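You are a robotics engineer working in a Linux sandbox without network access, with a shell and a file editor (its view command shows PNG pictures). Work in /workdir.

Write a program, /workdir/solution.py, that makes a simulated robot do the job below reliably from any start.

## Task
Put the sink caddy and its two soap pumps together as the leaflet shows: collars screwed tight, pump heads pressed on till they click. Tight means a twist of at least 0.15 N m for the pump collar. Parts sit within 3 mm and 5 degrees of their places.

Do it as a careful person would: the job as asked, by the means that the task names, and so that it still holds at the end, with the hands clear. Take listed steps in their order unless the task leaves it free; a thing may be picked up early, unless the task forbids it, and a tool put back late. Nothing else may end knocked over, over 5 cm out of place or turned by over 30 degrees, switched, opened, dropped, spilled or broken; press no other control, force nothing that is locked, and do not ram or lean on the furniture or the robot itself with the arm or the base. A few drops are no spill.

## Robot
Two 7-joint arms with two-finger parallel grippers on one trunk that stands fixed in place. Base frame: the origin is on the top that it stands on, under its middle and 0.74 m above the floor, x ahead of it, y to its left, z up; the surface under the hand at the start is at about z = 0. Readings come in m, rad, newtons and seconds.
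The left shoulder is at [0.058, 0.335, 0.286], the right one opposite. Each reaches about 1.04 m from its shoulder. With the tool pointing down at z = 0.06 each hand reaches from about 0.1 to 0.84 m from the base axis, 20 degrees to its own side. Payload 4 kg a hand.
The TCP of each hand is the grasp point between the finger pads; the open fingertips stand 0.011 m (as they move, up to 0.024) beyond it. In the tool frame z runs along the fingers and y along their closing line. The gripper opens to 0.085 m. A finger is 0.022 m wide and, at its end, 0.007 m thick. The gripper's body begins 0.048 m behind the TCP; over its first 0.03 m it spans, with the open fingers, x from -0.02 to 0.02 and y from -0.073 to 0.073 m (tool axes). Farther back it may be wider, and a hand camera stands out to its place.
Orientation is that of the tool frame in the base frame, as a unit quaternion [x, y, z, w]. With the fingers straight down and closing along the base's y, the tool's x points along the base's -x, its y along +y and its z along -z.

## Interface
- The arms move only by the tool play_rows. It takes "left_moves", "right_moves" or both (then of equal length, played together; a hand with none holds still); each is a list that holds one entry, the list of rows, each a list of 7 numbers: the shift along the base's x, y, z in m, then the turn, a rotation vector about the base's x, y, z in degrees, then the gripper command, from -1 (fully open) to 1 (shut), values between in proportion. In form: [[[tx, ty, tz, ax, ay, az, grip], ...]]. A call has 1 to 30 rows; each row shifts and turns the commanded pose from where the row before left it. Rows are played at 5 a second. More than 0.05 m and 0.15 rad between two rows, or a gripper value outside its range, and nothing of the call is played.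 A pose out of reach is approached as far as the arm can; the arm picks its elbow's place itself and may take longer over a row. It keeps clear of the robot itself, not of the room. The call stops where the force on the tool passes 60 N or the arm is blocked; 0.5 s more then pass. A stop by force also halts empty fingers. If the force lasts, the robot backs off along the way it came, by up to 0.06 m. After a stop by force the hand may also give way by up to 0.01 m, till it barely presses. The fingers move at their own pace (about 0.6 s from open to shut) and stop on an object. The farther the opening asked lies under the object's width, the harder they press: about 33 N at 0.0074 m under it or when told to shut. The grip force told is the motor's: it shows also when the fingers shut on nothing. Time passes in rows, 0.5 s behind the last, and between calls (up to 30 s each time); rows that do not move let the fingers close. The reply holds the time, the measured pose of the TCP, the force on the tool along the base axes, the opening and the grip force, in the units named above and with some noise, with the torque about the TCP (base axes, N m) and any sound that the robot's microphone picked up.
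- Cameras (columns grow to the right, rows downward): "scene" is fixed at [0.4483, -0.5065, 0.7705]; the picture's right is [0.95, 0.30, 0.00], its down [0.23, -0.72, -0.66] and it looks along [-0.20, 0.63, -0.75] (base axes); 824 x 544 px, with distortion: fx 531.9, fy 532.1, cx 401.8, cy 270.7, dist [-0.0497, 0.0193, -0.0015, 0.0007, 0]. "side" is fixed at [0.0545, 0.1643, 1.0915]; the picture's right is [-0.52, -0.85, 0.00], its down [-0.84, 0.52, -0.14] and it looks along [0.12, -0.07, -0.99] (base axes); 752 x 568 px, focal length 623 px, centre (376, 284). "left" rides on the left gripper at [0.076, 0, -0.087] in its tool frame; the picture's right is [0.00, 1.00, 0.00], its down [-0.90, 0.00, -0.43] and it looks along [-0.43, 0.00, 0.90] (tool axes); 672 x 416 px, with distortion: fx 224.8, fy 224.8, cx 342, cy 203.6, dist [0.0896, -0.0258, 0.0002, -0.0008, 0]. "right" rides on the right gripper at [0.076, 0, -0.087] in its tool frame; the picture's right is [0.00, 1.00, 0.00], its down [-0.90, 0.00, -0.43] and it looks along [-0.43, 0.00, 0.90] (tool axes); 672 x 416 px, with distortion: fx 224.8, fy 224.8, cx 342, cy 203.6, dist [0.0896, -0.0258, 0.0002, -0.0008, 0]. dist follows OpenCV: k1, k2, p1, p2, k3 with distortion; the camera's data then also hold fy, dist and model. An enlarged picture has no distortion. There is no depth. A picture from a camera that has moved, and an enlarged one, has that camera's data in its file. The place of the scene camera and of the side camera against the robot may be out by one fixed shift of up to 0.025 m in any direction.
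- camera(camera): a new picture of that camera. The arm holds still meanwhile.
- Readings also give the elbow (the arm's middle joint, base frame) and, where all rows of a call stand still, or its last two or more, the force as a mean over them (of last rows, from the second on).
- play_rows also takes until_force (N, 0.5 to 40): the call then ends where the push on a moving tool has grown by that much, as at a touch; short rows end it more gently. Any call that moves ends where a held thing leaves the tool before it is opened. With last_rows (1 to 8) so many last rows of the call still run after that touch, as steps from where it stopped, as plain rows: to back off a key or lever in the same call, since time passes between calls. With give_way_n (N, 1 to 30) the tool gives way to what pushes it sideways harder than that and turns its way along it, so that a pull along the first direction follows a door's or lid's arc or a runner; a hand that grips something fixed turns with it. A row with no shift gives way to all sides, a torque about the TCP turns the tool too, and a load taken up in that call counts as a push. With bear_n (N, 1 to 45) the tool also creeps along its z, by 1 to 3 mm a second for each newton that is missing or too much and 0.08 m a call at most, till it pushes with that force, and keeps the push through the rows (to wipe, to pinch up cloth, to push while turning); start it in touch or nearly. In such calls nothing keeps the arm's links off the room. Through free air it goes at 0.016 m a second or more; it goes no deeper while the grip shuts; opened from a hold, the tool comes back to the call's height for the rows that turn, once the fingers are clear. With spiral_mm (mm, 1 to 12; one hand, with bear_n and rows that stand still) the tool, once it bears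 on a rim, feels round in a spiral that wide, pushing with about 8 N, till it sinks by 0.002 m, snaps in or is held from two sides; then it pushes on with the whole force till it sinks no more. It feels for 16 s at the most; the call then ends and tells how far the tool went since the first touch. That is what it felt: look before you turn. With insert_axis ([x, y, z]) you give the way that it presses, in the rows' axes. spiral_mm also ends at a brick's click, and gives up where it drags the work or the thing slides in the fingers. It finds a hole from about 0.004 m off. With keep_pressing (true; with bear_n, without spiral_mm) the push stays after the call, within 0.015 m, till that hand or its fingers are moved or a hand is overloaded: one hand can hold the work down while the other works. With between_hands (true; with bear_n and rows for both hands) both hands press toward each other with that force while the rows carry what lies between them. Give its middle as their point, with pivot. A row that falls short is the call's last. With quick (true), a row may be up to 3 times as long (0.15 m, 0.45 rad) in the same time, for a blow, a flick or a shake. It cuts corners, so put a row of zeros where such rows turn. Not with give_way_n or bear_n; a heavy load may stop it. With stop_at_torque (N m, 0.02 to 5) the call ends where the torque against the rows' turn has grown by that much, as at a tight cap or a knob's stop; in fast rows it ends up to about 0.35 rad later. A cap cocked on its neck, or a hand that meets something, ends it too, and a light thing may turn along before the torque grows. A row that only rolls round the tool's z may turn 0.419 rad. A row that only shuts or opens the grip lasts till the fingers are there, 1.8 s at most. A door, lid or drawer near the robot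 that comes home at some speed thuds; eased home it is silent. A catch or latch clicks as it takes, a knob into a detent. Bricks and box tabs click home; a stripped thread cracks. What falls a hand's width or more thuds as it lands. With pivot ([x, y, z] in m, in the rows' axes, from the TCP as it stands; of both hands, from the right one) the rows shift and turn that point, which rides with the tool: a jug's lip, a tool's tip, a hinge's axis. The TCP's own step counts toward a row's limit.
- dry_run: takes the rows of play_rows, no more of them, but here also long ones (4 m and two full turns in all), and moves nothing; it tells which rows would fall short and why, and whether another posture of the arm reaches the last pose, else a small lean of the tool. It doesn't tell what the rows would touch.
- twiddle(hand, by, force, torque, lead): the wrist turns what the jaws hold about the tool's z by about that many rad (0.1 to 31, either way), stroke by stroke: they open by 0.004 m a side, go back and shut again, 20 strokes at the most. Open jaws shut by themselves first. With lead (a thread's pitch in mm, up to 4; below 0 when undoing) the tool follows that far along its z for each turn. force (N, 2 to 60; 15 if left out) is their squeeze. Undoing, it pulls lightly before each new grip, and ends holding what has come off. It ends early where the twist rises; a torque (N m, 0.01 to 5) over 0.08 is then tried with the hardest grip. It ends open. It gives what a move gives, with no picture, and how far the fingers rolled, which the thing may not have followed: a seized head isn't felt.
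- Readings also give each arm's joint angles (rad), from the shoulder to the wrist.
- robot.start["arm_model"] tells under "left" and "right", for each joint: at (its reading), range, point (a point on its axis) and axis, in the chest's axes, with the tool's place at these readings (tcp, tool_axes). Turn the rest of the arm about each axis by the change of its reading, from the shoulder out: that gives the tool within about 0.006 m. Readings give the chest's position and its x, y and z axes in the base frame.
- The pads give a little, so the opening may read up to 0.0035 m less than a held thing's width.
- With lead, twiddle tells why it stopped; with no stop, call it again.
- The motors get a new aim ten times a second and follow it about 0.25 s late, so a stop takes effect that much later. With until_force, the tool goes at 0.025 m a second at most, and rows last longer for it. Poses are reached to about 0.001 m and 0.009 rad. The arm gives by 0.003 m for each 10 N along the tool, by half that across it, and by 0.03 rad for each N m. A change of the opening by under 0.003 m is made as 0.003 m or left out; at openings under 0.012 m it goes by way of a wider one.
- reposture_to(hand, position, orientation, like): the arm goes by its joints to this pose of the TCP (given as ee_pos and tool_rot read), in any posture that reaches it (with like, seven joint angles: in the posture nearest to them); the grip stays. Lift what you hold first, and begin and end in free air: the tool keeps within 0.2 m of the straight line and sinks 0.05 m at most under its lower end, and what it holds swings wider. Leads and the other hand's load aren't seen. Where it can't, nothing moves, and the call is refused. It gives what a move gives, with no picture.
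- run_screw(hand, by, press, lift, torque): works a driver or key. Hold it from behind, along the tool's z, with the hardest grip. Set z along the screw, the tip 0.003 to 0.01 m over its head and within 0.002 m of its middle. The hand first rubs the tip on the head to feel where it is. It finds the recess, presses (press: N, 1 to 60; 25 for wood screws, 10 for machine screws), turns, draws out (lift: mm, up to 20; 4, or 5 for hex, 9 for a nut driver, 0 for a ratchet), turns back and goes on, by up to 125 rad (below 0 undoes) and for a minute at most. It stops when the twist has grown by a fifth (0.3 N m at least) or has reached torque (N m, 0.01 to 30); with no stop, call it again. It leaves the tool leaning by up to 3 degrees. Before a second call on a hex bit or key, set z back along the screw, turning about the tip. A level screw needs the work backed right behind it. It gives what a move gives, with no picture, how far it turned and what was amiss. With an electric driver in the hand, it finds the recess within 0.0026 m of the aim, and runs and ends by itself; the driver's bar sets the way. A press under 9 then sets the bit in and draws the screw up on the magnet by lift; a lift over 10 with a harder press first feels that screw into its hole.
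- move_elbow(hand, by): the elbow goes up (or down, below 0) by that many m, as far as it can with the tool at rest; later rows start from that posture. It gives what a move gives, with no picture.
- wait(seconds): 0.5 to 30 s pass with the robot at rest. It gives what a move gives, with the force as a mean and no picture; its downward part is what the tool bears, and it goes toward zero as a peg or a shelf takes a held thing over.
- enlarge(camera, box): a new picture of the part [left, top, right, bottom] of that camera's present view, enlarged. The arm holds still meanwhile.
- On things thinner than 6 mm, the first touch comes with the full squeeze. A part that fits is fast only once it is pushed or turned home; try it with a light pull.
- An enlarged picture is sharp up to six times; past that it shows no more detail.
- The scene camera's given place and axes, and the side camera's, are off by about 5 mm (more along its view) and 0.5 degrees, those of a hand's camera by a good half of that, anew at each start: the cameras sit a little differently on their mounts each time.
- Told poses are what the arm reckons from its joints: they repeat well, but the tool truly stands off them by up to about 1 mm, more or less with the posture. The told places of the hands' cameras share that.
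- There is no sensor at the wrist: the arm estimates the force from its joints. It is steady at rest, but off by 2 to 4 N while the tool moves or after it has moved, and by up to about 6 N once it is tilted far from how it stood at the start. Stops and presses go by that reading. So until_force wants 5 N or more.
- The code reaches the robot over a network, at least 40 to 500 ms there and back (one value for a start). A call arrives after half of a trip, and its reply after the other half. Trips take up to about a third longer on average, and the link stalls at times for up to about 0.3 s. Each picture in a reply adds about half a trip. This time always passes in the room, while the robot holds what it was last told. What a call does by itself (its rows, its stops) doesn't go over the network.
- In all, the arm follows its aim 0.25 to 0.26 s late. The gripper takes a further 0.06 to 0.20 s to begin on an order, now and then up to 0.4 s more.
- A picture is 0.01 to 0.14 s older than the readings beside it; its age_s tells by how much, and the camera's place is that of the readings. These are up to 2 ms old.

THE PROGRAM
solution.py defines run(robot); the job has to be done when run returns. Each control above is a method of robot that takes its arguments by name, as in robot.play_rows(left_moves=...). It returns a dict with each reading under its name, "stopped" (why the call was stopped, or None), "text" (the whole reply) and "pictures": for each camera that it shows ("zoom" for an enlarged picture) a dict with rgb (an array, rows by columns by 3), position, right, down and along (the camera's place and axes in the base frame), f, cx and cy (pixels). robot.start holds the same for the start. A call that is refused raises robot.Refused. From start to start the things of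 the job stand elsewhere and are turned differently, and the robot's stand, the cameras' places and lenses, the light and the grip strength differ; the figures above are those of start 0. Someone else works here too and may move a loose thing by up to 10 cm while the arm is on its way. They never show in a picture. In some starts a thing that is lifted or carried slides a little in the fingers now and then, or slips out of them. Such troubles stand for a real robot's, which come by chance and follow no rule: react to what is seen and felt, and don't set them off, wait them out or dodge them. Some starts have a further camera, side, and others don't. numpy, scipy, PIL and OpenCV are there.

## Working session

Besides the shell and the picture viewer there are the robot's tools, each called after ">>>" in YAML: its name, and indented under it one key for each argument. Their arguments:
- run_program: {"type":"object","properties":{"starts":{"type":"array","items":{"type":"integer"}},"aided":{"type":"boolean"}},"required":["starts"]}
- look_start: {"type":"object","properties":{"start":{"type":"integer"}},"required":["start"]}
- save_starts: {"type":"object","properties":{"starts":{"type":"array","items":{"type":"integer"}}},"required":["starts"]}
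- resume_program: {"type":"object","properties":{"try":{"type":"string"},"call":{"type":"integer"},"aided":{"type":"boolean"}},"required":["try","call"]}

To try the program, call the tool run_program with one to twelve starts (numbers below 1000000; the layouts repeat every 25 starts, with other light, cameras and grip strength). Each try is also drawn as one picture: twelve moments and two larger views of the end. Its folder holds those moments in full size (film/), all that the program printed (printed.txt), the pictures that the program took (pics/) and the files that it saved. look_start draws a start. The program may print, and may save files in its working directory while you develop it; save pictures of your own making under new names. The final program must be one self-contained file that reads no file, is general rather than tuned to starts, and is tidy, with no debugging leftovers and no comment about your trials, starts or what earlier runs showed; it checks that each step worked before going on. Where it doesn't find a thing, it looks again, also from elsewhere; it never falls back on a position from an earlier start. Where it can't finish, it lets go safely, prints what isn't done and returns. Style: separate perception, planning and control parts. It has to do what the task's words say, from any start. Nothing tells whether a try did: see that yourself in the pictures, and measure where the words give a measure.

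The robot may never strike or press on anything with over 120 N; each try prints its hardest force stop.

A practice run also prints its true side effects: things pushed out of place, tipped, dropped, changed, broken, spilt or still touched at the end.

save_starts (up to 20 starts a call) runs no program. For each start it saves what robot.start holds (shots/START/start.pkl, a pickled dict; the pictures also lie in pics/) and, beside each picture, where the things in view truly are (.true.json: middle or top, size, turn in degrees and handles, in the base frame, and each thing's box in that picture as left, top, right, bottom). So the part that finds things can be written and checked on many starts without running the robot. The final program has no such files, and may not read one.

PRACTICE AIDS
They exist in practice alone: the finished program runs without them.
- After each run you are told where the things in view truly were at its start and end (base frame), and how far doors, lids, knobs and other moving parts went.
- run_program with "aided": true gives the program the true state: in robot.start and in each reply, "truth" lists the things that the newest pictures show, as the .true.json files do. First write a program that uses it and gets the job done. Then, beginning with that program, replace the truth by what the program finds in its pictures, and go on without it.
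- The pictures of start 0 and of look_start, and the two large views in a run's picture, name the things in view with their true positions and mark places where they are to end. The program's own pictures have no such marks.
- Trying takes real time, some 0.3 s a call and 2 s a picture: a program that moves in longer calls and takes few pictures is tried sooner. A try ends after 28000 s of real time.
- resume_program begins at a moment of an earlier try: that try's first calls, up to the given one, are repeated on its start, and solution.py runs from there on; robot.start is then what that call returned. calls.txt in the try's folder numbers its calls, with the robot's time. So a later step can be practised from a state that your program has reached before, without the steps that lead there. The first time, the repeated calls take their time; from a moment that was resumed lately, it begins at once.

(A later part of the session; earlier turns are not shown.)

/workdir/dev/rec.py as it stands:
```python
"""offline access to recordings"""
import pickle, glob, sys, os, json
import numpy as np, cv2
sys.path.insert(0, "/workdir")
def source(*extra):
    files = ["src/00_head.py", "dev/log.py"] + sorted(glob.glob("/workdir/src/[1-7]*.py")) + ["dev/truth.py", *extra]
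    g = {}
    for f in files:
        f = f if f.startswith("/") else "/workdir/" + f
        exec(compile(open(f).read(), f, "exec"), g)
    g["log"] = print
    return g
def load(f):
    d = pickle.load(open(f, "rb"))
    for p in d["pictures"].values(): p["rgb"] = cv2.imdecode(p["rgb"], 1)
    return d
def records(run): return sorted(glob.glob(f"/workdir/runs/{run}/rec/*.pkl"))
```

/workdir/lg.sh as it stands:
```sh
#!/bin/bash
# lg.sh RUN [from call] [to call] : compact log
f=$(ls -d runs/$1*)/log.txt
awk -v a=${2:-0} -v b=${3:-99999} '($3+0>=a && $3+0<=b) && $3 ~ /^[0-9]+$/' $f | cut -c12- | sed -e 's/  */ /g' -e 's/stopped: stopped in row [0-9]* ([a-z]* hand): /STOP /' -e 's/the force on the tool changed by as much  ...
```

```bash
cd /workdir; cat src/50_eyes.py src/62_leaflet.py src/65_views.py
```

```text
# ======================================================================================
# Perception: taking pictures and telling what they show
# ======================================================================================

class Eyes:
    """Takes pictures with the hand cameras and marks where the robot itself is in the way."""

    def __init__(self, robot, arms, world):
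        self.robot, self.arms, self.world = robot, arms, world
        pictures = robot.start["pictures"]
        self.lenses = {arm: Picture(pictures[arm.side]) for arm in arms}
        self.told_mounts = {arm: arm.pose.inverse() @ self.lenses[arm].camera for arm in arms}
        self.mounts = dict(self.told_mounts)
        self.tones = {arm: Scan(self.develop(pictures[arm.side], arm)).usual for arm in arms}
        self.calibrated = set()
        for name in sorted(set(pictures) - {arm.side for arm in arms}):
            world.room.add(Scan(self.develop(pictures[name])), exact=False)

    def calibrate(self, arm):
        """Finds how the camera really sits on the hand, from the pads of the open fingers."""
        pictures = [self.close(arm, arm.pose.apply(PAD_EDGES * [1, side, 1]), 0.012, masked=False) for side in (-1, 1)]
        belief = Belief(arm.pose, arm.pose @ Pose(self.mounts[arm].p), [0.003] * 3, [0.35] * 3)
        match = best_match(BRUSH, belief, pictures, tolerance=0.0007, outline=PadOutline)
        if match.support > 0.65:
            self.mounts[arm] = match.pose.inverse() @ arm.pose @ self.mounts[arm]
            self.calibrated.add(arm)

    def robot_solids(self, viewer=None):
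        """Corner points of convex solids that together cover the robot and what it holds."""
        balls = [(np.add(MAST[0], s * np.subtract(MAST[1], MAST[0])), MAST[2] + 0.01) for s in np.linspace(0, 1, 30)]
        solids = [solid.corners() for solid in TRUNK.solids]
        for arm in self.arms:
            shoulder, own = arm.kinematics.shoulder, arm is viewer
            balls += [(shoulder * [1, 1, s], LINK_RADIUS + 0.008) for s in np.linspace(0.1, 1, 8)] + [(shoulder, 0.08)]
            centres, radii, _ = Planner.body(arm, arm.joints[None], arm.opening, tool=arm.pose)
            balls += [(c, r + (0.001 if own else 0.008)) for c, r in zip(centres[0], radii)
                      if not own or r > 0.05 or (r < 0.021 and (c - arm.pose.p) @ arm.pose.R[:, 0] < 0.02)]
            if arm.held:
                solids += [(arm.carried.apply(hull)[:, None] + 0.002 * BALL).reshape(-1, 3) for hull in arm.held.shape.hulls]
        return solids + [centre + radius * BALL for centre, radius in balls]

    def develop(self, data, arm=None, masked=True):
        """Makes a picture of a camera's data. A hand camera's axes tell the hand's turn finer than the arm does."""
        picture = Picture(data)
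        if arm:
            arm.pose = Pose(arm.pose.p, picture.camera.R @ self.told_mounts[arm].R.T)
            picture.camera = arm.pose @ self.mounts[arm]
        if masked:
            picture.hidden = grown(picture.covered_by(self.robot_solids(arm)), 2)
        return picture

    def scan(self, arm):
        """A wide picture, sorted by colour, which also goes into the map of the room."""
        scan = Scan(self.develop(self.robot.camera(camera=arm.side)["pictures"][arm.side], arm), self.tones[arm])
        self.world.room.add(scan)
        return scan

    def where(self, arm, points, tool=None):
        """Pixels of points in the wide picture that the hand's camera would take from this tool pose."""
        return self.lenses[arm].project(points, (tool or arm.pose) @ self.mounts[arm])

    def close(self, arm, points, margin=0.01, masked=True):
        """An enlarged picture that takes in these points with a margin in metres, or None if out of view."""
        arm.steady()
        lens = self.lenses[arm]
        pixels = self.where(arm, (np.reshape(points, (-1, 1, 3)) + margin * BALL).reshape(-1, 3))
        pixels = pixels[pixels[:, 0] > -9e3]
        if not len(pixels) or not lens.inside(pixels.mean(0), 4):
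            return None
        low, high = np.maximum(pixels.min(0), 0), np.minimum(pixels.max(0), lens.size)
        half = lens.size / 2 * np.clip(((high - low) / lens.size).max(), 1 / 7, 1)
        middle = np.clip((low + high) / 2, half, lens.size - half)
        box = np.rint(np.r_[middle - half, middle + half]).astype(int).tolist()
        return self.develop(self.robot.enlarge(camera=arm.side, box=box)["pictures"]["zoom"], arm, masked)


class Inspector:
    """Tells from pictures what lies where, and keeps the world up to date."""

    SURE = 0.5
    SEEN = 0.3
    LEAN = {BARREL: 1.0, PLUNGER: 2.0, COLLAR: 1.0, HEAD: 1.0, BRUSH: 1.0}

    def __init__(self, eyes, world):
        self.eyes, self.world = eyes, world
        self.rejected, self.phantoms = [], []

    def begin_anew(self):
        """Gives all sightings a new chance, but those that were once believed and then given up."""
        self.rejected = list(self.phantoms)

    def give_up(self, part):
        """Stops believing that a part is where it was taken to be. What it sits in is doubted first."""
        sighting = Sighting(part.shape, part.pose)
        if part.carrier and not any(sighting.is_like(phantom) for phantom in self.phantoms):
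            self.world.lose(part.carriers[-1])
        else:
            self.world.detach(part)
        self.phantoms.append(sighting)

    def neighbours(self, point, besides=()):
        """The parts that may hide something at this point."""
        return [part for part in self.world.placed
                if part not in besides and np.linalg.norm(part.middle - point) < part.shape.extent + 0.12]

    def spots_in(self, picture, spacing):
        """Points of the table that a picture shows steeply enough."""
        steps = np.arange(-0.55, 0.55, spacing)
        spots = np.stack(np.meshgrid(steps, steps, [0]), -1).reshape(-1, 3) + picture.camera.p * [1, 1, 0]
        spots = spots[(unit(picture.camera.p - spots)[:, 2] > 0.6) & picture.inside(picture.project(spots))]
        return spots[self.world.room.at(grown(self.world.room.table, -2), spots)]

    def worth_a_look(self, sighting):
        refusals = sum(sighting.is_like(earlier) for earlier in self.rejected)
        return refusals < 2 and self.world.robot_distance(sighting.middle) > 0

    def verdict(self, match, scan, picture, others, sure=SURE, tinted=0.15):
        """The pose that a fit gives, if a wide and a close picture leave no doubt that it shows the part."""
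        shape, pose = match.shape, match.pose
        if (match.support < sure or tinted_share(scan, match) < tinted or is_double(picture, shape, pose, others)
                or shape is SPRING and not shows_coils(picture, pose)):
            return None
        return pose @ Pose(2 * shape.middle, FINGERS_DOWN) if is_upended(picture, shape, pose) else pose

    def bear_out(self, arm, scan, sighting, in_view, rests=(), **leeway):
        """The exact pose of a sighted part if so much of it is in view and a closer look shows that it is one."""
        shape, others = sighting.shape, self.neighbours(sighting.middle)
        if not self.worth_a_look(sighting) or Outline(shape, sighting.pose, scan.picture, others).share_in_view < in_view:
            return None
        picture = self.eyes.close(arm, sighting.pose.apply(shape.corners), 0.03 if shape is HEAD else 0.02)
        if not picture:
            return None
        tolerance = max(0.0012, shape.extent / 40)
        match = best_match(shape, Belief.resting(shape, sighting.pose, **leeway), [picture], others, tolerance)
        for pose in rivals(shape, match.pose, rests) if match.support > 0.4 else ():
            rival = best_match(shape, Belief.resting(shape, pose, 0.005), [picture], others, 0.0016, tries=1)
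            match = max(match, rival, key=lambda choice: choice.support)
        pose = self.verdict(match, scan, picture, others)
        if pose and match.lines.share_in_view > 0.9 * in_view:
            return pose
        self.rejected.append(sighting)
        return None

    def look_into(self, arm, scan, part, seat, carrier):
        """Looks whether a lost part has dropped into a seat."""
        pose = self.bear_out(arm, scan, Sighting(part.shape, seat), 0.12, slack=0.002, lean=1.5, height=0.003)
        if pose:
            self.world.settle(part, pose, carrier)

    def identify(self, arm, scan, parts, fallen):
        """Gives like parts the poses that a wide picture suggests and a closer look bears out."""
        shape = self.world.with_riders(parts[0])
        rests = shape.rests if fallen else shape.rests[:1]
        spots = self.spots_in(scan.picture, 0.004 if shape.extent < 0.06 else 0.007)
        enough = len(self.rejected) + len(rests) + 2
        for sighting in sorted((s for rest in rests for s in sightings(scan, shape, rest, spots)), key=lambda s: -s.score):
            taken = any(part.distance(sighting.middle) < 0.004 for part in self.world.placed)
            if parts and len(self.rejected) < enough and not taken:
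                pose = self.bear_out(arm, scan, sighting, 0.6, rests, slack=max(0.005, shape.extent / 14))
                if pose:
                    self.world.settle(parts.pop(), pose)

    def look_for(self, arm, scan, parts, fallen):
        """Looks in a wide picture for these parts, standing or also `fallen` over."""
        for shape in dict.fromkeys(part.shape for part in parts):
            self.identify(arm, scan, [part for part in parts if part.shape is shape], fallen)

    def look_for_leaning(self, arm, scan, part):
        """Looks for a lost part that has come to rest against or on top of something."""
        shape, others = part.shape, self.world.placed
        patches = stray_patches(scan, shape, others)
        for spot in stray_spots(scan.picture, patches, part)[:3]:
            picture = self.eyes.close(arm, spot, 1.3 * shape.extent + 0.035)
            match = picture and leaning_match(picture, masked_but_for(picture, scan.picture, patches), shape, spot, others)
            pose = match and self.verdict(match, scan, picture, others, sure=0.56, tinted=0.5)
            if pose and self.worth_a_look(Sighting(shape, pose)):
                return self.world.settle(part, pose, leaning=True)

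    def measure(self, part, pictures, slack=0.003, height=0.001, least=SEEN):
        """Fits a part near where it is believed to be. Tells whether the last picture shows it there,
        and gives None if that picture cannot tell."""
        others = self.neighbours(part.middle, [part])
        if not pictures[-1] or Outline(part.shape, part.pose, pictures[-1], others).crisp.sum() < 15:
            return None
        belief = Belief.resting(part.shape, part.pose, slack, self.LEAN.get(part.shape, 0.2) if part.carrier else 0.2, height)
        belief, tolerance = (Belief.loose(part.shape, part.pose, 0.003), 0.002) if part.leaning else (belief, 0.001)
        match = best_match(part.shape, belief, [picture for picture in pictures if picture], others, tolerance)
        if match.supports.get(pictures[-1], 0) < least + 0.15 and any(pictures[:-1]):
            alone = best_match(part.shape, belief, pictures[-1:], others, tolerance)
            match = alone if alone.support > match.supports.get(pictures[-1], 0) + 0.12 else match
        if match.supports.get(pictures[-1], 0) < least or is_upended(pictures[-1], part.shape, match.pose):
            return False
        self.world.move(part, match.pose)
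        return True

    def measure_held(self, arm):
        """Finds how the held part sits between the fingers, where it may have slid or swung."""
        picture = self.eyes.close(arm, arm.pose.apply(arm.load), 0.012, masked=False)
        shape, pose = arm.held.shape, arm.carried
        tip, y = fingertip(arm.span), arm.span / 2 - 0.0005
        pads = [Block((-0.011, y, tip - 0.04), (0.011, y + 0.02, tip)).hull() * [1, side, 1] for side in (-1, 1)]
        picture.hidden = picture.covered_by([arm.pose.apply(pad) for pad in pads])
        grip, sideways = arm.pose @ Pose(pad_centre(arm.span)), 0.0005 + 0.004 * abs(arm.pose.R[2, 0])
        swing = 3.0 if shape is HEAD else 0.5
        firm = best_match(shape, Belief(pose, grip, [0.0004, 0.0002, 0.0006], [0.2, 0.4, 0.5]), [picture], tries=1)
        slid = best_match(shape, Belief(pose, grip, [sideways, 0.0002, 0.0045], [0.2, 2.0, swing]), [picture])
        match = slid if slid.support > firm.support + 0.05 else firm
        for angle in np.radians(np.arange(-100, 101, 10)) if match.support < 0.4 else ():
            swung = Belief(grip @ Pose(R=turn([0, 1, 0], angle)) @ grip.inverse() @ pose, grip, [0.003, 0.0002, 0.004], [0.2, 4, swing])
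            rival = best_match(shape, swung, [picture], tolerance=0.0015, tries=1)
            match = rival if rival.support > max(match.support, self.SURE) else match
        if match.support > self.SEEN:
            arm.in_hand = arm.pose.inverse() @ match.pose


# ======================================================================================
# Planning: the leaflet and where to build it
# ======================================================================================

SCREWING_OPENING = 0.05


def kit():
    """All that belongs to the job, the larger things first; where any of it is, is not known yet."""
    stand = Part(STAND)
    riders = [Part(shape, carrier=stand) for shape, _ in STAND_SEATS]
    for rider, (_, seat) in zip(riders, STAND_SEATS):
        rider.pose = seat
    loose = (AMBER_BOTTLE, GREEN_BOTTLE, BRUSH, CUP, HEAD, HEAD, COLLAR, COLLAR, SPRING, SPRING)
    return [Part(CADDY), stand, *riders, *map(Part, loose)]


class Step:
    """A part that goes `depth` down into or over the top of its `guide`, an earlier step's part, `along` the
    guide's length. Once let go, or screwed down, it `sinks` some more."""

    def __init__(self, shape, guide=None, depth=0.0, along=0.0, sinks=0.0):
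        self.shape, self.guide, self.depth, self.along, self.sinks = shape, guide, depth, along, sinks
        self.part, self.done = None, False

    @property
    def below(self):
        """The steps that this one stands on, from the caddy up."""
        return [*self.guide.below, self.guide] if self.guide else []

    @property
    def name(self):
        bottle = [step.shape.name for step in self.below if step.along]
        return " for the ".join([self.shape.name, *bottle])

    @property
    def seat(self):
        """The pose at which the part is let go. The spouts point to the caddy's front."""
        guide, yaw = self.guide.part, self.below[0].part.pose.yaw
        if self.shape is HEAD:
            yaw += wrap(self.below[1].part.pose.yaw - yaw, math.pi / 2) / 2 - math.pi / 2
        return upright(guide.pose.apply([self.along, 0, guide.shape.height]) - UP * self.depth, yaw)

    @property
    def berth(self):
        return Berth(self.shape, self.seat, self.depth + 0.008)

    @property
    def carrier(self):
        return self.below[1].part if self.shape is COLLAR else self.guide.part

    @property
    def home(self):
        """The pose at which the part ends."""
        return self.seat.raised(-self.sinks)

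    def holds(self, part):
        """Whether a part sits in the seat, though it may still have to be screwed or pressed down."""
        offset = part.middle - self.home.apply(self.shape.middle)
        proud = 0.016 if self.shape in (COLLAR, HEAD) else 0.004
        return math.hypot(*offset[:2]) < 0.006 and offset[2] < proud and part.pose.lean < 0.3

    @property
    def is_home(self):
        askew = self.shape is HEAD and abs(wrap(self.part.pose.yaw - self.home.yaw)) > math.radians(2.5)
        return self.part.middle[2] - self.home.apply(self.shape.middle)[2] < 0.004 and not askew


def leaflet(caddy):
    """The steps in the leaflet's order: amber on the left, green on the right, seen from the front."""
    base = Step(CADDY)
    base.part = caddy
    bottles = [Step(AMBER_BOTTLE, base, 0.028, along=-POCKET), Step(GREEN_BOTTLE, base, 0.028, along=POCKET)]
    barrels = [Step(BARREL, bottle, 0.094) for bottle in bottles]
    springs = [Step(SPRING, barrel, 0.011, sinks=0.032) for barrel in barrels]
    plungers = [Step(PLUNGER, barrel, 0.017) for barrel in barrels]
    collars = [Step(COLLAR, plunger, 0.053, sinks=0.01) for plunger in plungers]
    heads = [Step(HEAD, plunger, 0.014) for plunger in plungers]
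    cup = Step(CUP, base, 0.014, sinks=0.014)
    return [*bottles, *barrels, *springs, *plungers, *collars, *heads, cup, Step(BRUSH, cup, 0.046)]


class Site:
    """Judges places for the caddy by how well the arms could do every step there."""

    GOOD = 3.0

    def __init__(self, planner):
        self.planner, self.arms, self.world = planner, planner.arms, planner.world
        self.caddy, = self.world.of_shape(CADDY)

    def rehearsal(self, pose, bystanders):
        """Each step for a caddy at this pose, with a planner for a world in which the steps before it are done."""
        caddy = Part(CADDY, pose)
        planner = Planner(World(self.world.shoulders, self.world.room, [caddy, *bystanders]), self.arms)
        planner.aside = self.planner.aside
        for step in leaflet(caddy):
            yield step, planner
            step.part = Part(step.shape, step.home)
            planner.world.parts.append(step.part)

    @staticmethod
    def screwing_cost(planner, arm, pose):
        """The cost of turning a collar that may stand a little nearer or farther than at this pose."""
        outward = unit((pose.p - arm.kinematics.shoulder) * [1, 1, 0])
        collars = [Part(COLLAR, pose.shifted(0.01 * (side * outward - UP))) for side in (-1, 1)]
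        return max(planner.stroke(arm, collar, SCREWING_OPENING)[0].cost for collar in collars)

    def cost(self, pose):
        """The cost of the most awkward step, with a share of that of all steps."""
        costs = [0.0]
        for step, planner in self.rehearsal(pose, self.world.of_shape(STAND)):
            if step.along:
                costs.append(min(self.screwing_cost(planner, arm, pose @ Pose((step.along, 0, 0.109))) for arm in self.arms))
            if max(costs) == np.inf:
                break
            costs.append(np.inf)
            for pitch in PITCHES[:5]:
                holds = [grasp(step.shape, step.shape.holds[0], pitch, side).inverse()
                         for side in (0, math.pi)[:1 + (step.shape is HEAD)]]
                if costs[-1] > 0.8 + 1.2 * abs(pitch):
                    puts = [dock for arm in self.arms for hold in holds
                            for dock in planner.puts(arm, hold, step.shape.width, step.berth)]
                    costs[-1] = min([costs[-1], *(dock.cost for dock in puts)])
        return max(costs) + 0.2 * np.mean(costs)

    def clearances(self):
        """Moves (part, pick, berth) for loose parts that no hand could take any more once it is their turn."""
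        bystanders = [part for part in self.world.parts if part is not self.caddy]
        for step, planner in self.rehearsal(self.caddy.pose, bystanders):
            for part in self.world.of_shape(step.shape):
                if not part.carrier and self.caddy.distance(part.middle) < 0.3 and not planner.picks(part):
                    pick, stop = planner.detour(part, step.berth, self.planner.picks(part))
                    if pick:
                        yield part, pick, stop

    def as_it_stands(self):
        """The cost of building where the caddy is, and its pose with the better of its long sides as the front."""
        return min(((self.cost(pose), pose) for pose in (self.caddy.pose, self.caddy.pose.spun(math.pi))), key=lambda x: x[0])

    def open_places(self):
        """Free poses for the caddy, the more promising first: roomy, well within reach and the table, and not far away."""
        room = self.world.room
        below = self.world.distance(room.ground + UP * 0.015, (self.caddy,)) * grown(room.hull, -3)
        above = np.minimum(room.distance(room.ground + UP * 0.21), self.world.robot_distance(room.ground + UP * 0.25))
        reach = np.min([np.abs(np.linalg.norm((room.ground - s)[..., :2], axis=-1) - 0.42) for s in self.world.shoulders], 0)
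        inland = ndimage.distance_transform_edt(room.table, room.CELL)
        ease = ramp(above, 0.06, 0.16) * ramp(reach, 0.22, 0.12) * ramp(inland, -0.1, 0.16)
        spots = room.ground[::2, ::2][below[::2, ::2] > 0.05]
        places = []
        for yaw in np.arange(12) * math.pi / 12:
            clearance = room.at(below, spots[:, None] + upright(0 * UP, yaw).apply(CADDY.corners)).min(1)
            merit = (room.at(ease, spots + POCKET * heading(yaw)) * room.at(ease, spots - POCKET * heading(yaw))
                     + 12 * np.minimum(clearance, 0.045) - 0.4 * np.linalg.norm(spots - self.caddy.pose.p, axis=1))
            places.append(np.c_[spots, np.full(len(spots), yaw), merit][clearance > 0.015])
        places = np.concatenate(places)
        while len(places):
            best = places[places[:, 4].argmax()]
            yield upright(best[:3], best[3])
            places = places[np.linalg.norm(places[:, :3] - best[:3], axis=1) + 0.1 * np.abs(wrap(places[:, 3] - best[3], math.pi)) > 0.05]

    def elsewhere(self, limit):
        """A pick and a free berth for the caddy that costs less than the limit, or (None, None)."""
        picks = self.planner.picks(self.caddy)
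        best = (None, None)
        for pose in itertools.islice(self.open_places(), 20 * bool(picks)):
            berth = Berth(CADDY, pose)
            pick, _ = self.planner.best_pick(self.caddy, berth, picks)
            cost = min(self.cost(pose.spun(a)) for a in (0, math.pi)) if pick else np.inf
            if cost < limit:
                best, limit = (pick, berth), cost
            if limit < self.GOOD:
                break
        return best


# ======================================================================================
# Planning: where to look
# ======================================================================================

class Survey:
    """Chooses where to look next, so that the table within reach gets seen from several sides."""

    HEIGHT = 0.34

    def __init__(self, world, planner, eyes):
        self.world, self.planner = world, planner
        ground = world.room.ground[::3, ::3].reshape(-1, 3)
        reach = np.min([np.linalg.norm((ground - s)[:, :2], axis=1) for s in world.shoulders], 0)
        self.spots = ground[(reach < 0.8) & (world.robot_distance(ground + UP * 0.02) > 0.01)]
        self.looks, self.used = np.zeros(len(self.spots)), set()
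        self.options = []
        for arm in planner.arms:
            lens, camera = eyes.lenses[arm], eyes.mounts[arm]
            for bearing in np.radians(np.arange(-140, 141, 20)):
                for reach, side in itertools.product((0.19, 0.38, 0.47, 0.56), (-1.8, -0.9, 0, 0.9, 1.8)):
                    p = arm.kinematics.shoulder * [1, 1, 0] + heading(bearing) * reach + UP * self.HEIGHT
                    pose = Pose(p, tool_axes(bearing + side))
                    self.options.append((arm, pose, self.shown(lens, eyes.where(arm, self.spots, pose), pose @ camera)))

    def shown(self, lens, pixels, camera):
        """Which spots a picture shows above the fingers, steeply enough and past the robot's own body."""
        toward = camera.p - self.spots
        shown = lens.inside(pixels, 12) & (pixels[:, 1] < lens.size[1] * 0.56) & (unit(toward)[:, 2] > 0.66)
        rays = self.spots[shown, None] + toward[shown, None] * np.linspace(0.08, 0.8, 8)[:, None]
        shown[shown] = self.world.robot_distance(rays).min(1) > 0.01
        return shown

    def begin_anew(self):
        self.looks[:] = 0
        self.used.clear()

    def note(self, picture):
        pixels = picture.project(self.spots)
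        self.looks += self.shown(picture, pixels, picture.camera) & ~picture.lookup(picture.hidden, pixels)

    def distance_from(self, parts):
        return spatial.distance.cdist(self.spots[:, :2], [part.middle[:2] for part in parts]).min(1)

    def best_views(self, interest, wanted, least=5.0):
        """Views, best first, that add at least so much, for an interest in each spot and a number of looks wanted."""
        room = self.world.room
        near_table = room.at(grown(room.table, 3), self.spots)
        unknown = room.at(room.votes.sum(0) == 0, self.spots) & (self.spots @ room.wall[0] < room.wall[1])
        worth = interest * (near_table * (self.looks < wanted) * 0.4 ** self.looks + 0.1 * unknown * ~near_table)
        off_table = room.off_table(np.array([pose.p for _, pose, _ in self.options]))
        rated = []
        for index, (arm, pose, shown) in enumerate(self.options):
            gain = worth[shown].sum()
            if index not in self.used and gain > least and off_table[index] < (0.02 if pose.p @ room.wall[0] > 0.1 else 0.15):
                effort = 0.3 * np.linalg.norm(pose.p - arm.pose.p) + 0.02 * np.abs(pose.R - arm.pose.R).sum()
                rated.append((gain * (1 - effort), index))
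        for _, index in sorted(rated, reverse=True):
            arm, pose, _ = self.options[index]
            if self.planner.strain(arm, [pose], WIDEST_OPENING, arm.load, other_arm=True)[0] < 0.5:
                self.used.add(index)
                yield arm, pose
```

```bash
cd /workdir; cat src/47_search.py; cat dev/sim_rest.py dev/t_stuck.py dev/rw.py dev/ed.py; cat fmt.sh dev/fmt.sh 2>/dev/null
```

```text
# ======================================================================================
# Perception: finding parts on the table
# ======================================================================================

class Sighting:
    """A pose at which a part seems to lie, and how strong the evidence for that is."""

    def __init__(self, shape, pose, score=0.0):
        self.shape, self.pose, self.score = shape, pose, score

    @property
    def middle(self):
        return self.pose.apply(self.shape.middle)

    def is_like(self, other):
        return (self.shape.name == other.shape.name and np.linalg.norm(self.middle - other.middle) < 0.012
                and self.pose.R[:, 2] @ other.pose.R[:, 2] > 0.8)


def rivals(shape, pose, rests):
    """The other poses in which a part may lie if it seems to lie like this: a squat one in any of its rests,
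    turned any way, and a long one farther along or end for end."""
    spot = pose.apply(shape.middle) * [1, 1, 0]
    if shape in (HEAD, COLLAR, CUP):
        for rest in rests:
            for yaw in np.arange(12 if shape.repeats or abs(rest.R[2, 2]) < 0.99 else 1) * math.pi / 6:
                yield upright(spot, yaw) @ rest
    elif abs(pose.R[2, 2]) < 0.5 and shape is not SPRING:
        for along, yaw in itertools.product((-0.018, 0.0, 0.018), (0, math.pi)):
            yield upright(spot + along * pose.R[:, 2] * [1, 1, 0], yaw) @ upright(-spot) @ pose


def tinted_share(scan, match):
    """How much of what a fit takes for the part has that part's colours in a wide picture."""
    picture, shape, pose = scan.picture, match.shape, match.pose
    inside = grown(picture.silhouette(shape, pose) & picture.covered_by([pose.apply(match.lines.points)]), -1) & ~picture.hidden
    tint = np.max([scan.shades[colour] * picture.silhouette(shape, pose, [colour]) for colour in set(shape.colours)], 0)
    return tint[inside].sum() / max(inside.sum(), 1)


def is_double(picture, shape, pose, others):
    """Whether a part at this pose would only be its like among the others, seen a second time."""
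    own = picture.silhouette(shape, pose)
    return any(np.sum(own & theirs) > 0.45 * np.sum(own | theirs)
               for theirs in (picture.silhouette(shape, other.pose) for other in others if other.shape is shape))


def places_with_colour(scan, shape, rest, spots):
    """Rows (x, y, 0, heading, merit) for where the resting shape would show its colours amid bare table."""
    flesh = {colour: rest.apply(points) for colour, points in sorted(shape.flesh.items(), key=lambda item: item[0] == "wood")}
    for colour, points in flesh.items():
        inmost = min(points, key=lambda point: math.hypot(*point[:2]))
        pixels = 1 + int(math.hypot(*inmost[:2]) * scan.picture.focal[0] / (scan.picture.camera.p[2] - inmost[2]))
        spots = spots[scan.picture.lookup(grown(scan.shades[colour] > 0.4, pixels), scan.picture.project(spots + UP * inmost[2]))]
    footprint = rest.apply(shape.corners) * [1, 1, 0]
    around = np.array([footprint[np.argmax(footprint @ heading(a))] + 0.01 * heading(a) for a in np.arange(12) * math.pi / 6])
    repeats = shape.repeats if abs(rest.R[2, 2]) > 0.99 else 1
    count = math.ceil(2 * math.pi / repeats * np.linalg.norm(footprint, axis=1).max() / 0.008) if repeats else 1
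    found = []
    for yaw in np.arange(count) * 2 * math.pi / (count * max(repeats, 1)):
        R, near, merit = turn(UP, yaw), spots, np.ones(len(spots))
        for colour, points in flesh.items():
            for some, least in ((points[:3], 0.25), (points, 0.45)):
                share = scan.share(scan.shades[colour], near[:, None] + some @ R.T)
                near, merit, share = (x[share > least] for x in (near, merit, share))
            merit = np.minimum(merit, share)
        ring = near[:, None] + around @ R.T
        merit *= ramp(scan.share(scan.table, ring), 0.1, 0.6) * (1 - scan.share(scan.shades[next(iter(flesh))], ring))
        found.append(np.c_[near, np.full(len(near), yaw), merit][merit > 0.15])
    return np.concatenate(found)


def sightings(scan, shape, rest, spots):
    """Where a wide picture suggests that the shape lies in this resting pose, best first."""
    places = places_with_colour(scan, shape, rest, spots)
    R = turn(UP, places[:, 3]).reshape(-1, 3, 3)
    R, p = R @ rest.R, places[:, :3] + R @ rest.p
    merits, scores = places[:, 4], np.zeros(len(places))
    _, patches = np.unique(np.rint(places[:, :4] / [0.08, 0.08, 1, 1]), axis=0, return_inverse=True)
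    for patch in sorted(set(patches), key=lambda k: -merits[patches == k].max())[:50]:
        rows = np.flatnonzero(patches == patch)
        pose = Pose(*(x[rows[merits[rows].argmax()]] for x in (p, R)))
        lines = Outline(shape, pose, scan.picture)
        scores[rows] = edge_scores(scan.picture, lines, pose, R[rows], p[rows], 0.004) * np.sqrt(merits[rows])
    found = []
    while len(scores) and scores.max() > 0.15 and len(found) < 8:
        best = scores.argmax()
        found.append(Sighting(shape, Pose(p[best], R[best]), scores[best]))
        scores[np.linalg.norm(places[:, :2] - places[best, :2], axis=1) < shape.extent] = 0
    return found


def facings(shape):
    """Directions in a part's frame, some 20 degrees apart, from which it can be told: a slender one not end on."""
    for polar in np.radians(np.arange(30, 160, 20) if shape.height > 3 * shape.width else np.arange(10, 180, 20)):
        count = math.ceil(16 * math.sin(polar) / shape.repeats) if shape.repeats else 1
        for azimuth in np.arange(count) * 2 * math.pi / (count * max(shape.repeats, 1)):
            yield math.sin(polar) * heading(azimuth) + math.cos(polar) * UP


def stray_patches(scan, shape, known):
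    """The pixels of a wide picture that have one of a shape's colours and belong to none of the known parts."""
    theirs = np.any([scan.picture.silhouette(part.shape, part.pose, shape.colours) for part in known], 0)
    return np.any([scan.shades[colour] > 0.4 for colour in set(shape.colours)], 0) & ~grown(theirs, 2) & ~scan.picture.hidden


def stray_spots(picture, patches, part):
    """Points of the table behind those patches that have a lost part's size, the ones near its last place first."""
    fall = part.middle * [1, 1, 0] + np.outer([0.02, 0.08, 0.15], UP)
    radius = 0.35 * part.shape.extent * picture.focal[0] / picture.camera.p[2]
    blobs = np.subtract(*(cv2.GaussianBlur(patches.astype(np.float32), (0, 0), k * radius) for k in (1, 2.5)))
    spots = []
    for row, column in np.argwhere((blobs == ndimage.maximum_filter(blobs, int(4 * radius))) & (blobs > 0.05)):
        spot = picture.on_plane([column, row], 0.015)[0]
        spots.append((blobs[row, column] * math.exp(-rod_distance(fall, picture.camera.p, spot).min() / 0.12), spot))
    return [spot for merit, spot in sorted(spots, key=lambda item: -item[0]) if merit > 0.02]


def masked_but_for(picture, wide, patches):
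    """A close picture in which all is hidden but some patches of a wide one from the same place."""
    grid = np.moveaxis(np.indices(picture.size), 0, -1).transpose(1, 0, 2)
    masked = copy.copy(picture)
    masked.hidden = picture.hidden | ~wide.lookup(grown(patches, 2), wide.project(picture.on_plane(grid))).reshape(grid.shape[:2])
    return masked


def likely_turns(picture, masked, shape, point):
    """Scores and poses near a point at which a part, turned any way, meets the edges in the masked picture."""
    toward, density = unit(picture.camera.p - point), picture.pixels_per_metre(point)
    tolerance = int(np.clip(max(0.002, shape.extent / 20) * density, 1, 12) + 0.5)
    shifts = np.mgrid[-8:9, -8:9].reshape(2, -1).T * round(1.4 * tolerance)
    for facing in facings(shape):
        R = Rotation.align_vectors([toward], [facing])[0].as_matrix()
        lines = Outline(shape, Pose(point - R @ shape.middle, R), picture)
        for R in turn(toward, np.arange(36) * math.pi / 18) @ R:
            pose = Pose(point - R @ shape.middle, R)
            pixels, normals = (x[lines.crisp] for x in lines.in_picture(pose, picture))
            scores = edges_met(masked, pixels + shifts[:, None], normals, tolerance) @ lines.weights / (len(pixels) + 3)
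            yield scores.max(), pose.shifted(picture.camera.R[:, :2] @ shifts[scores.argmax()] / density)


def landings(shape, pose, eye, others):
    """The poses, along the line of sight, at which a part just meets the table or one of the others."""
    middle = pose.apply(shape.middle)
    shifts = np.arange(-0.06, 0.06, 0.0015)[:, None] * unit(middle - eye)
    corners = pose.apply(shape.corners) + shifts[:, None]
    clear = above = corners[..., 2].min(1) > 0
    for other in (other for other in others if other.distance(middle + shifts).min() < shape.extent):
        clear = clear & ~other.shape.contains(other.pose.inverse().apply(corners), 0.002).any(1)
        clear &= ~shape.contains(pose.inverse().apply(other.corners - shifts[:, None]), 0.002).any(1)
    return [pose.shifted(shift) for shift in shifts[:-1][clear[:-1] & ~clear[1:] | above[:-1] & ~above[1:]]]


def leaning_match(picture, masked, shape, point, others):
    """The best fit, on the line of sight to a point, of a part that leans on something or lies on top of it; or None."""
    ray = picture.camera.p + (point - picture.camera.p) * 0.88 ** np.arange(6)[:, None]
    perches = [point] + [p for p in ray[1:] if any(0 < other.distance(p) < shape.extent for other in others)]
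    found = [item for perch in perches for item in likely_turns(picture, masked, shape, perch)]
    poses, matches = [pose for _, pose in sorted(found, key=lambda item: -item[0])], []
    for count, slack in ((24, 0.004), (5, 0.002)):
        matches = [Match(shape, Belief.loose(shape, landing, slack), [picture], others, slack)
                   for pose in poses[:count] for landing in landings(shape, pose, picture.camera.p, others)]
        matches = sorted((m for m in matches if m.support and m.lines.share_in_view > 0.7), key=lambda m: -m.support)
        poses = [match.pose for match in matches]
    return matches[0] if matches else None
"""sim: one step from a fallen part at a random spot near the way between its place and the caddy"""
from sim import *
import sim
def case(k, index, rest, seed):
    rng = np.random.default_rng(seed)
    def change(job):
        def carry_out():
            job.place_caddy()
            for step in job.steps[:index]:
                part = step.part = job.spares(step)[0]; part.carrier = step.carrier; job.world.move(part, step.home); step.done = True
            step = job.steps[index]; spares = job.spares(step); part = spares[0]
            for other in spares[1:]: job.world.parts.remove(other)
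            start = part.pose.p * [1, 1, 0]; part.carrier = None; part.known = False
            for _ in range(300):
                spot = start + rng.uniform() ** 2 * (step.home.p * [1, 1, 0] - start) + np.r_[rng.normal(size=2) * 0.04, 0]
                pose = upright(spot, rng.uniform(0, 6.3)) @ step.shape.rests[rest]
                if job.world.distance(pose.apply(step.shape.corners)).min() > 0.001 and job.world.room.off_table(spot) == 0: break
            job.world.move(part, pose); gap = job.world.distance(part.corners, (part,)).min()
            print("CASE", k, step.name, "rest", rest, "seed", seed, spot[:2], "gap %.3f" % gap, end=" ")
            def search():
                if job.inspector.phantoms: raise Trouble("lost")
                print("PUSHED", end=" "); job.world.move(part, part.pose)
            job.search = search
            job.PATIENCE = 2
            job.persist(job.next_step); print("OK", end=" ")
        job.carry_out = carry_out; job.stand_clear = lambda: None
    simulate(k, change)
CASES = dict(bottle=(1, 1), barrel=(3, 0), spring=(5, 1), plunger=(7, 1), collar_side=(9, 1), collar_top=(9, 2), head_top=(11, 1), head_side=(11, 2), head_side2=(11, 3), cup_side=(12, 1), cup_top=(12, 2), brush=(13, 1))
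if __name__ == "__main__":
    for name in sys.argv[1].split(","):
        for a in sys.argv[2:]:
            k, seed = map(int, (a + ":0").split(":")[:2]); case(k, *CASES[name], seed + 100 * k)
from rw import *
import time
run, call, name = sys.argv[1], int(sys.argv[2]), sys.argv[3]
job = rebuild(run, call); pl = job.planner; W = job.world
part = min((p for p in W.parts if p.shape.name == name and p.known), key=lambda p: abs(p.pose.R[2, 2]))
caddy = job.caddy
for p in W.parts:
    if p is not caddy and p.known and p.pose.p[2] > 0.005 and p is not part and caddy.distance(p.pose.p * [1, 1, 0] + UP * 0.02) < 0: p.carrier = caddy
print(part.pose.p, part.pose.R[:, 2], "gap", W.distance(part.corners, (part,)).min(), "room", W.room.distance(part.corners).min())
t = time.process_time(); picks = pl.picks(part); print("picks", len(picks), [(d.arm.side, round(d.cost, 1), d.family) for d in picks[:3]])
print("clearing", pl.clearing(part) and pl.clearing(part)[0].shape.name)
s = pl.shove(part); print("shove", s and (s[0].arm.side, s[0].cost, s[1]), time.process_time() - t)
c = part.middle; i, j = np.rint((c - W.room.ORIGIN)[:2] / 0.01).astype(int)
np.set_printoptions(linewidth=250); print("\n".join(" ".join("%2d" % h if h else " ." for h in row) for row in np.rint(W.room.heights[i + 12:i - 7:-1, j + 12:j - 13:-1] * 100).astype(int)))
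"""rebuild a recorded world for the planner"""
from sim import *
from tr import SHAPES, rundir
def rebuild(run, call):
    k = int(run.split("start")[1]) % 25; robot = Fake(k); job = robot.job = Job(robot)
    d = pickle.load(open(f"{rundir(run)}/rec/room{call}.pkl", "rb")); job.world.room.__dict__.update(d["room"])
    for name, pose in d["parts"]:
        part = next(p for p in job.world.parts if p.shape.name == name and not p.known); part.pose, part.known = Pose(*pose), True
    stand, = job.world.of_shape(STAND)
    for part in job.world.parts:
        if part.carrier and stand.distance(part.middle) > 0.02: part.carrier = None
    for arm in job.arms: job.planner.parking(arm)
    return job
if __name__ == "__main__":
    job = rebuild("025_start51", 408); pl = job.planner
    for p in job.world.parts: print(p.shape.name, p.known, p.pose.p)
    g, = job.world.of_shape(GREEN_BOTTLE)
    collar = Part(COLLAR, g.pose.raised(0.101))
    for arm in job.arms:
        d, a = pl.stroke(arm, collar, 0.05); print(arm.side, d.cost, a)
        bearing = math.atan2(*(collar.pose.p - arm.kinematics.shoulder)[1::-1])
        tools = [upright(collar.pose.p) @ grasp(COLLAR, 0.004, 0.0, bearing - k * math.radians(10)) for k in range(-15, 16)]
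        for h in (0, 0.04, 0.08):
            print(h, "".join("x" if not np.isfinite(c) else "." for c in pl.strain(arm, [t.raised(h) for t in tools], 0.05, ignore=(collar,))),
                  "".join("x" if r < 0.04 else "." for r in arm.kinematics.inverse(np.array([t.raised(h).p for t in tools]), np.array([t.R for t in tools]))[1]))
    print(pl.aside)
import glob
def sub(f, a, b, n=1):
    f = f if f.startswith("/") else glob.glob("/workdir/src/%s*.py" % f)[0] if f.isdigit() else "/workdir/" + f
    s = open(f).read(); assert s.count(a) >= 1, (f, a); assert n == 0 or s.count(a) == n, (f, s.count(a), a); open(f, "w").write(s.replace(a, b))
cat "$@" | sed -e "s/{'rows.*//" -e "s/for the [a-z]* bottle//g" -e "s/seed [0-9]*//" -e "s/([0-9.]*)//g" | grep -v -E "^ *$|lost|FAILED" | paste -sd' ' | sed -e "s/CASE/\n/g" -e "s/  */ /g" | sed -e "s/ done [0-9]* t [0-9]* cpu / c/" -e "s/Setback: no hand can get at the/NOHAND/" | cut -c1-170
```

```bash
cd /workdir; cat dev/drop.py; cat dev/sim.py; cat lq.sh
```

```text
# ---- dev: let parts fall at random moments, to practise the recoveries
DROP = dict(rng=None, plan=set(), count=None, step=None, n=0)
@wrapped(Handling, "grip")
def _(old, self, part):
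    old(self, part); step = DROP["step"]; rng = DROP["rng"]; DROP["count"] = None
    if step in DROP["plan"] and part.shape is step.shape and not step.part:
        DROP["count"] = int(rng.integers(2, 7) if rng.random() < 0.45 else rng.integers(6, 24))
@wrapped(Arm, "play")
def _(old, self, rows, **k):
    moving = np.abs(np.array(rows)[:, :6]).max() > 1e-6
    if DROP["count"] is None or not self.held or k or not moving: return old(self, rows, **k)
    if DROP["count"] > len(rows): DROP["count"] -= len(rows); return old(self, rows, **k)
    n = DROP["count"] - 1; DROP["count"] = None; DROP["plan"].discard(DROP["step"]); shape = self.held.shape
    wide = self.command_for(self.opening + 0.012); spin = DROP["rng"].normal(size=3) * 2
    old(self, rows[:n] + [[*r[:3], *np.clip(np.add(r[3:6], spin), -4.5, 4.5), wide] for r in rows[n:n + 2]] + [[0] * 6 + [wide]] * 3)
    log("DROP", shape.name, self.carried.p); T.wait(seconds=2)
    seen = {}
    for cam in ("scene", self.side):
        T.camera(camera=cam); seen.update({t["name"]: t for t in T.truth if NAMES.get(t["name"]) is shape})
    for t in seen.values(): log("   TRUTH", t["name"], np.array(t["centre"]), t.get("tilt"))
    return old(self, [[0] * 6 + [1]])
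@wrapped(Job, "perform")
def _(old, self, step):
    DROP["step"] = step; return old(self, step)
def carry_out(self):
    self.PATIENCE = 5; rng = DROP["rng"] = np.random.default_rng(int(self.robot.start["pictures"]["scene"]["rgb"].sum()) + SEED)
    DROP["plan"] = {self.steps[i] for i in rng.choice(14, DROPS, replace=False, p=np.array(WEIGHTS) / sum(WEIGHTS))}
    self.explore()
    while not all(s.done for s in self.steps):
        try: self.persist(self.next_step)
        except Trouble as e:
            step = next(s for s in self.steps if not s.done); log("FAILED", step.name); _print("FAILED", step.name); DROP["count"] = None
            for action in (self.hands.withdraw, self.put_aside, self.hands.withdraw):
                with contextlib.suppress(Trouble): action()
            if self.holder: raise
            root = (step.below + [step])[1]
            for s in self.steps:
                if not s.done and root in s.below + [s]: s.done, s.part = True, None
            for p in self.lost:
                if p.shape in (CADDY, STAND): raise
                self.world.parts.remove(p)
        except Exception: log(traceback.format_exc()); _print("CRASH, see log"); raise
Job.carry_out = carry_out
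SEED, DROPS, WEIGHTS = 1, 6, [0.6, 0.6, 1, 1, 1, 1, 1, 1, 1, 1, 1.3, 1.3, 1.2, 1.5]
"""offline run of the job's logic with a kinematic robot and perfect sight"""
from rec import *
import time, traceback
G = source(); globals().update({k: v for k, v in G.items() if not k.startswith("__")})
np.set_printoptions(precision=3, suppress=True, linewidth=200)
VERBOSE = os.environ.get("V")
class Fake:
    class Refused(Exception): pass
    def __init__(s, k):
        s.start = pickle.load(open(f"/workdir/shots/{k}/start.pkl", "rb")); s.t = 0; s.n = dict(rows=0, repost=0)
        s.kin = {d: Kinematics(s.start, d) for d in ("left", "right")}
        s.q = {d: np.array(s.start[d + "_joint angles"]) for d in s.kin}; s.w = {d: 0.085 for d in s.kin}; s.turned = 0
    def pose(s, d): p, R, _, _ = s.kin[d].forward(s.q[d][None]); return Pose(p[0], R[0])
    def reply(s, stopped=None, **more):
        r = dict(stopped=stopped, text="", **more)
        for d in s.kin:
            P = s.pose(d); r.update({d + "_ee_pos": P.p, d + "_tool_rot": Rotation.from_matrix(P.R).as_quat(), d + "_joint angles": s.q[d].copy(), d + "_gripper_width": s.w[d]})
        return r
    def goto(s, d, P):
        q = s.q[d][None].copy()
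        for _ in range(3): s.kin[d]._approach(q, P.p[None], P.R[None], list(range(7)))
        s.q[d] = np.clip(q[0], *s.kin[d].limits.T)
    def play_rows(s, until_force=None, **k):
        d = "left" if "left_moves" in k else "right"; rows = k[d + "_moves"][0]; P = s.pose(d); dock = s.job.hands.dock; s.t += 0.7
        arm = s.job.arms[d == "right"]
        for row in rows:
            assert np.linalg.norm(row[:3]) <= 0.05 and np.linalg.norm(np.radians(row[3:6])) <= 0.419
            P = Pose(P.p + row[:3], Rotation.from_rotvec(row[3:6], degrees=True).as_matrix() @ P.R); s.t += 0.2
            if until_force and arm.held and P.p[2] < dock.tool.p[2] - 0.0005:
                s.goto(d, dock.tool); r = s.reply("touch"); r["text"] = "heard: snap"; return r
            s.goto(d, P); w = (1 - row[6]) / 2 * 0.085
            s.w[d] = dock.width if row[6] == 1 and dock else (s.w[d] if row[6] == 1 else w)
        return s.reply()
    def reposture_to(s, hand, position, orientation, like):
        s.t += 1.25 + 2.8 * np.abs(s.q[hand] - like).max(); s.n["repost"] += 1
        s.q[hand] = np.array(like); s.goto(hand, Pose(position, Rotation.from_quat(orientation).as_matrix())); return s.reply()
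    def twiddle(s, hand, by, **k):
        s.t += 4.5 + 2 * by; s.turned += by; done = s.turned > 18.8
        P = s.pose(hand)
        for a in np.linspace(0, by, 12): s.goto(hand, P.spun(a))
        if done: s.turned = 0
        return s.reply("torque" if done else None, **{"fingers rolled": by})
    def wait(s, seconds): return s.reply()
def simulate(k, change=None):
    robot = Fake(k); job = robot.job = Job(robot); data = pickle.load(open(f"/workdir/tmp/room{k}.pkl", "rb"))
    job.world.room.__dict__.update(data["room"])
    for part, (p, R) in zip(job.world.parts, data["poses"]): part.pose, part.known = Pose(p, R), True
    job.explore = lambda: None
    site_cost = Site.cost
    def cost(self, pose):
        c = site_cost(self, pose)
        if VERBOSE: print("site", pose.p, "%.0f" % math.degrees(pose.yaw), c)
        return c
    Site.cost = cost
    job.eyes.close = lambda *a, **k: None
    job.inspector.measure = lambda *a, **k: True
    job.inspector.measure_held = lambda *a, **k: None
    job.inspector.seated = lambda *a, **k: 0.0
    if change: change(job)
    notes = []
    enter = job.hands.enter
    def logged(dock):
        tilt = math.degrees(math.acos(min(1, -dock.tool.R[2, 2]))) * np.sign(dock.tool.R[2, 0])
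        notes.append("%s%s:%s%.0f(%.1f)" % ("+" if dock.arm.held else "", dock.shape.name[:4], dock.arm.side[0], tilt, dock.cost))
        if VERBOSE: print(notes[-1], dock.tool.p, "t %.0f cpu %.0f" % (robot.t, time.process_time()), flush=True)
        enter(dock)
    job.hands.enter = logged
    route = job.planner.route
    def why(arm, goal):
        r = route(arm, goal)
        if r is None and VERBOSE:
            P = job.planner; q = np.array([arm.joints, arm.kinematics.solve(goal)[0]]); g, h = P.gaps(arm, q, arm.opening, arm.load, other_arm=True); g0, _ = P.gaps(arm, q, arm.opening, arm.load)
            print("  NO ROUTE", arm.side, arm.pose.p, "->", goal.p, "gaps", g.min(1), g.argmin(1), "without other", g0.min(1), g0.argmin(1), "other", P.other(arm).pose.p, "q", q[0], q[1])
        return r
    job.planner.route = why
    c0 = time.process_time()
    try: job.carry_out()
    except Trouble as e: print("FAILED", e)
    job.stand_clear(); Site.cost = site_cost
    print(k, "done", sum(s.done for s in job.steps), "t %.0f cpu %.0f" % (robot.t, time.process_time() - c0), robot.n, "parked", len(job.hands.parked)); print("   ", " ".join(notes), flush=True)
    return job
if __name__ == "__main__":
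    for k in map(int, sys.argv[1:]): simulate(k)
#!/bin/bash
# quiet log: no weak bear_out lines, no routes
W=${W:-140} ./lg.sh "$@" | awk '!/route |HEARD|SHUT/ { if ($0 ~ /bear_out/) { match($0, /\[.[0-9.]+/); s = substr($0, RSTART + 2, RLENGTH - 2); if (s + 0 <= 0.5 || $1 == last) next; last = $1 } print }'
```

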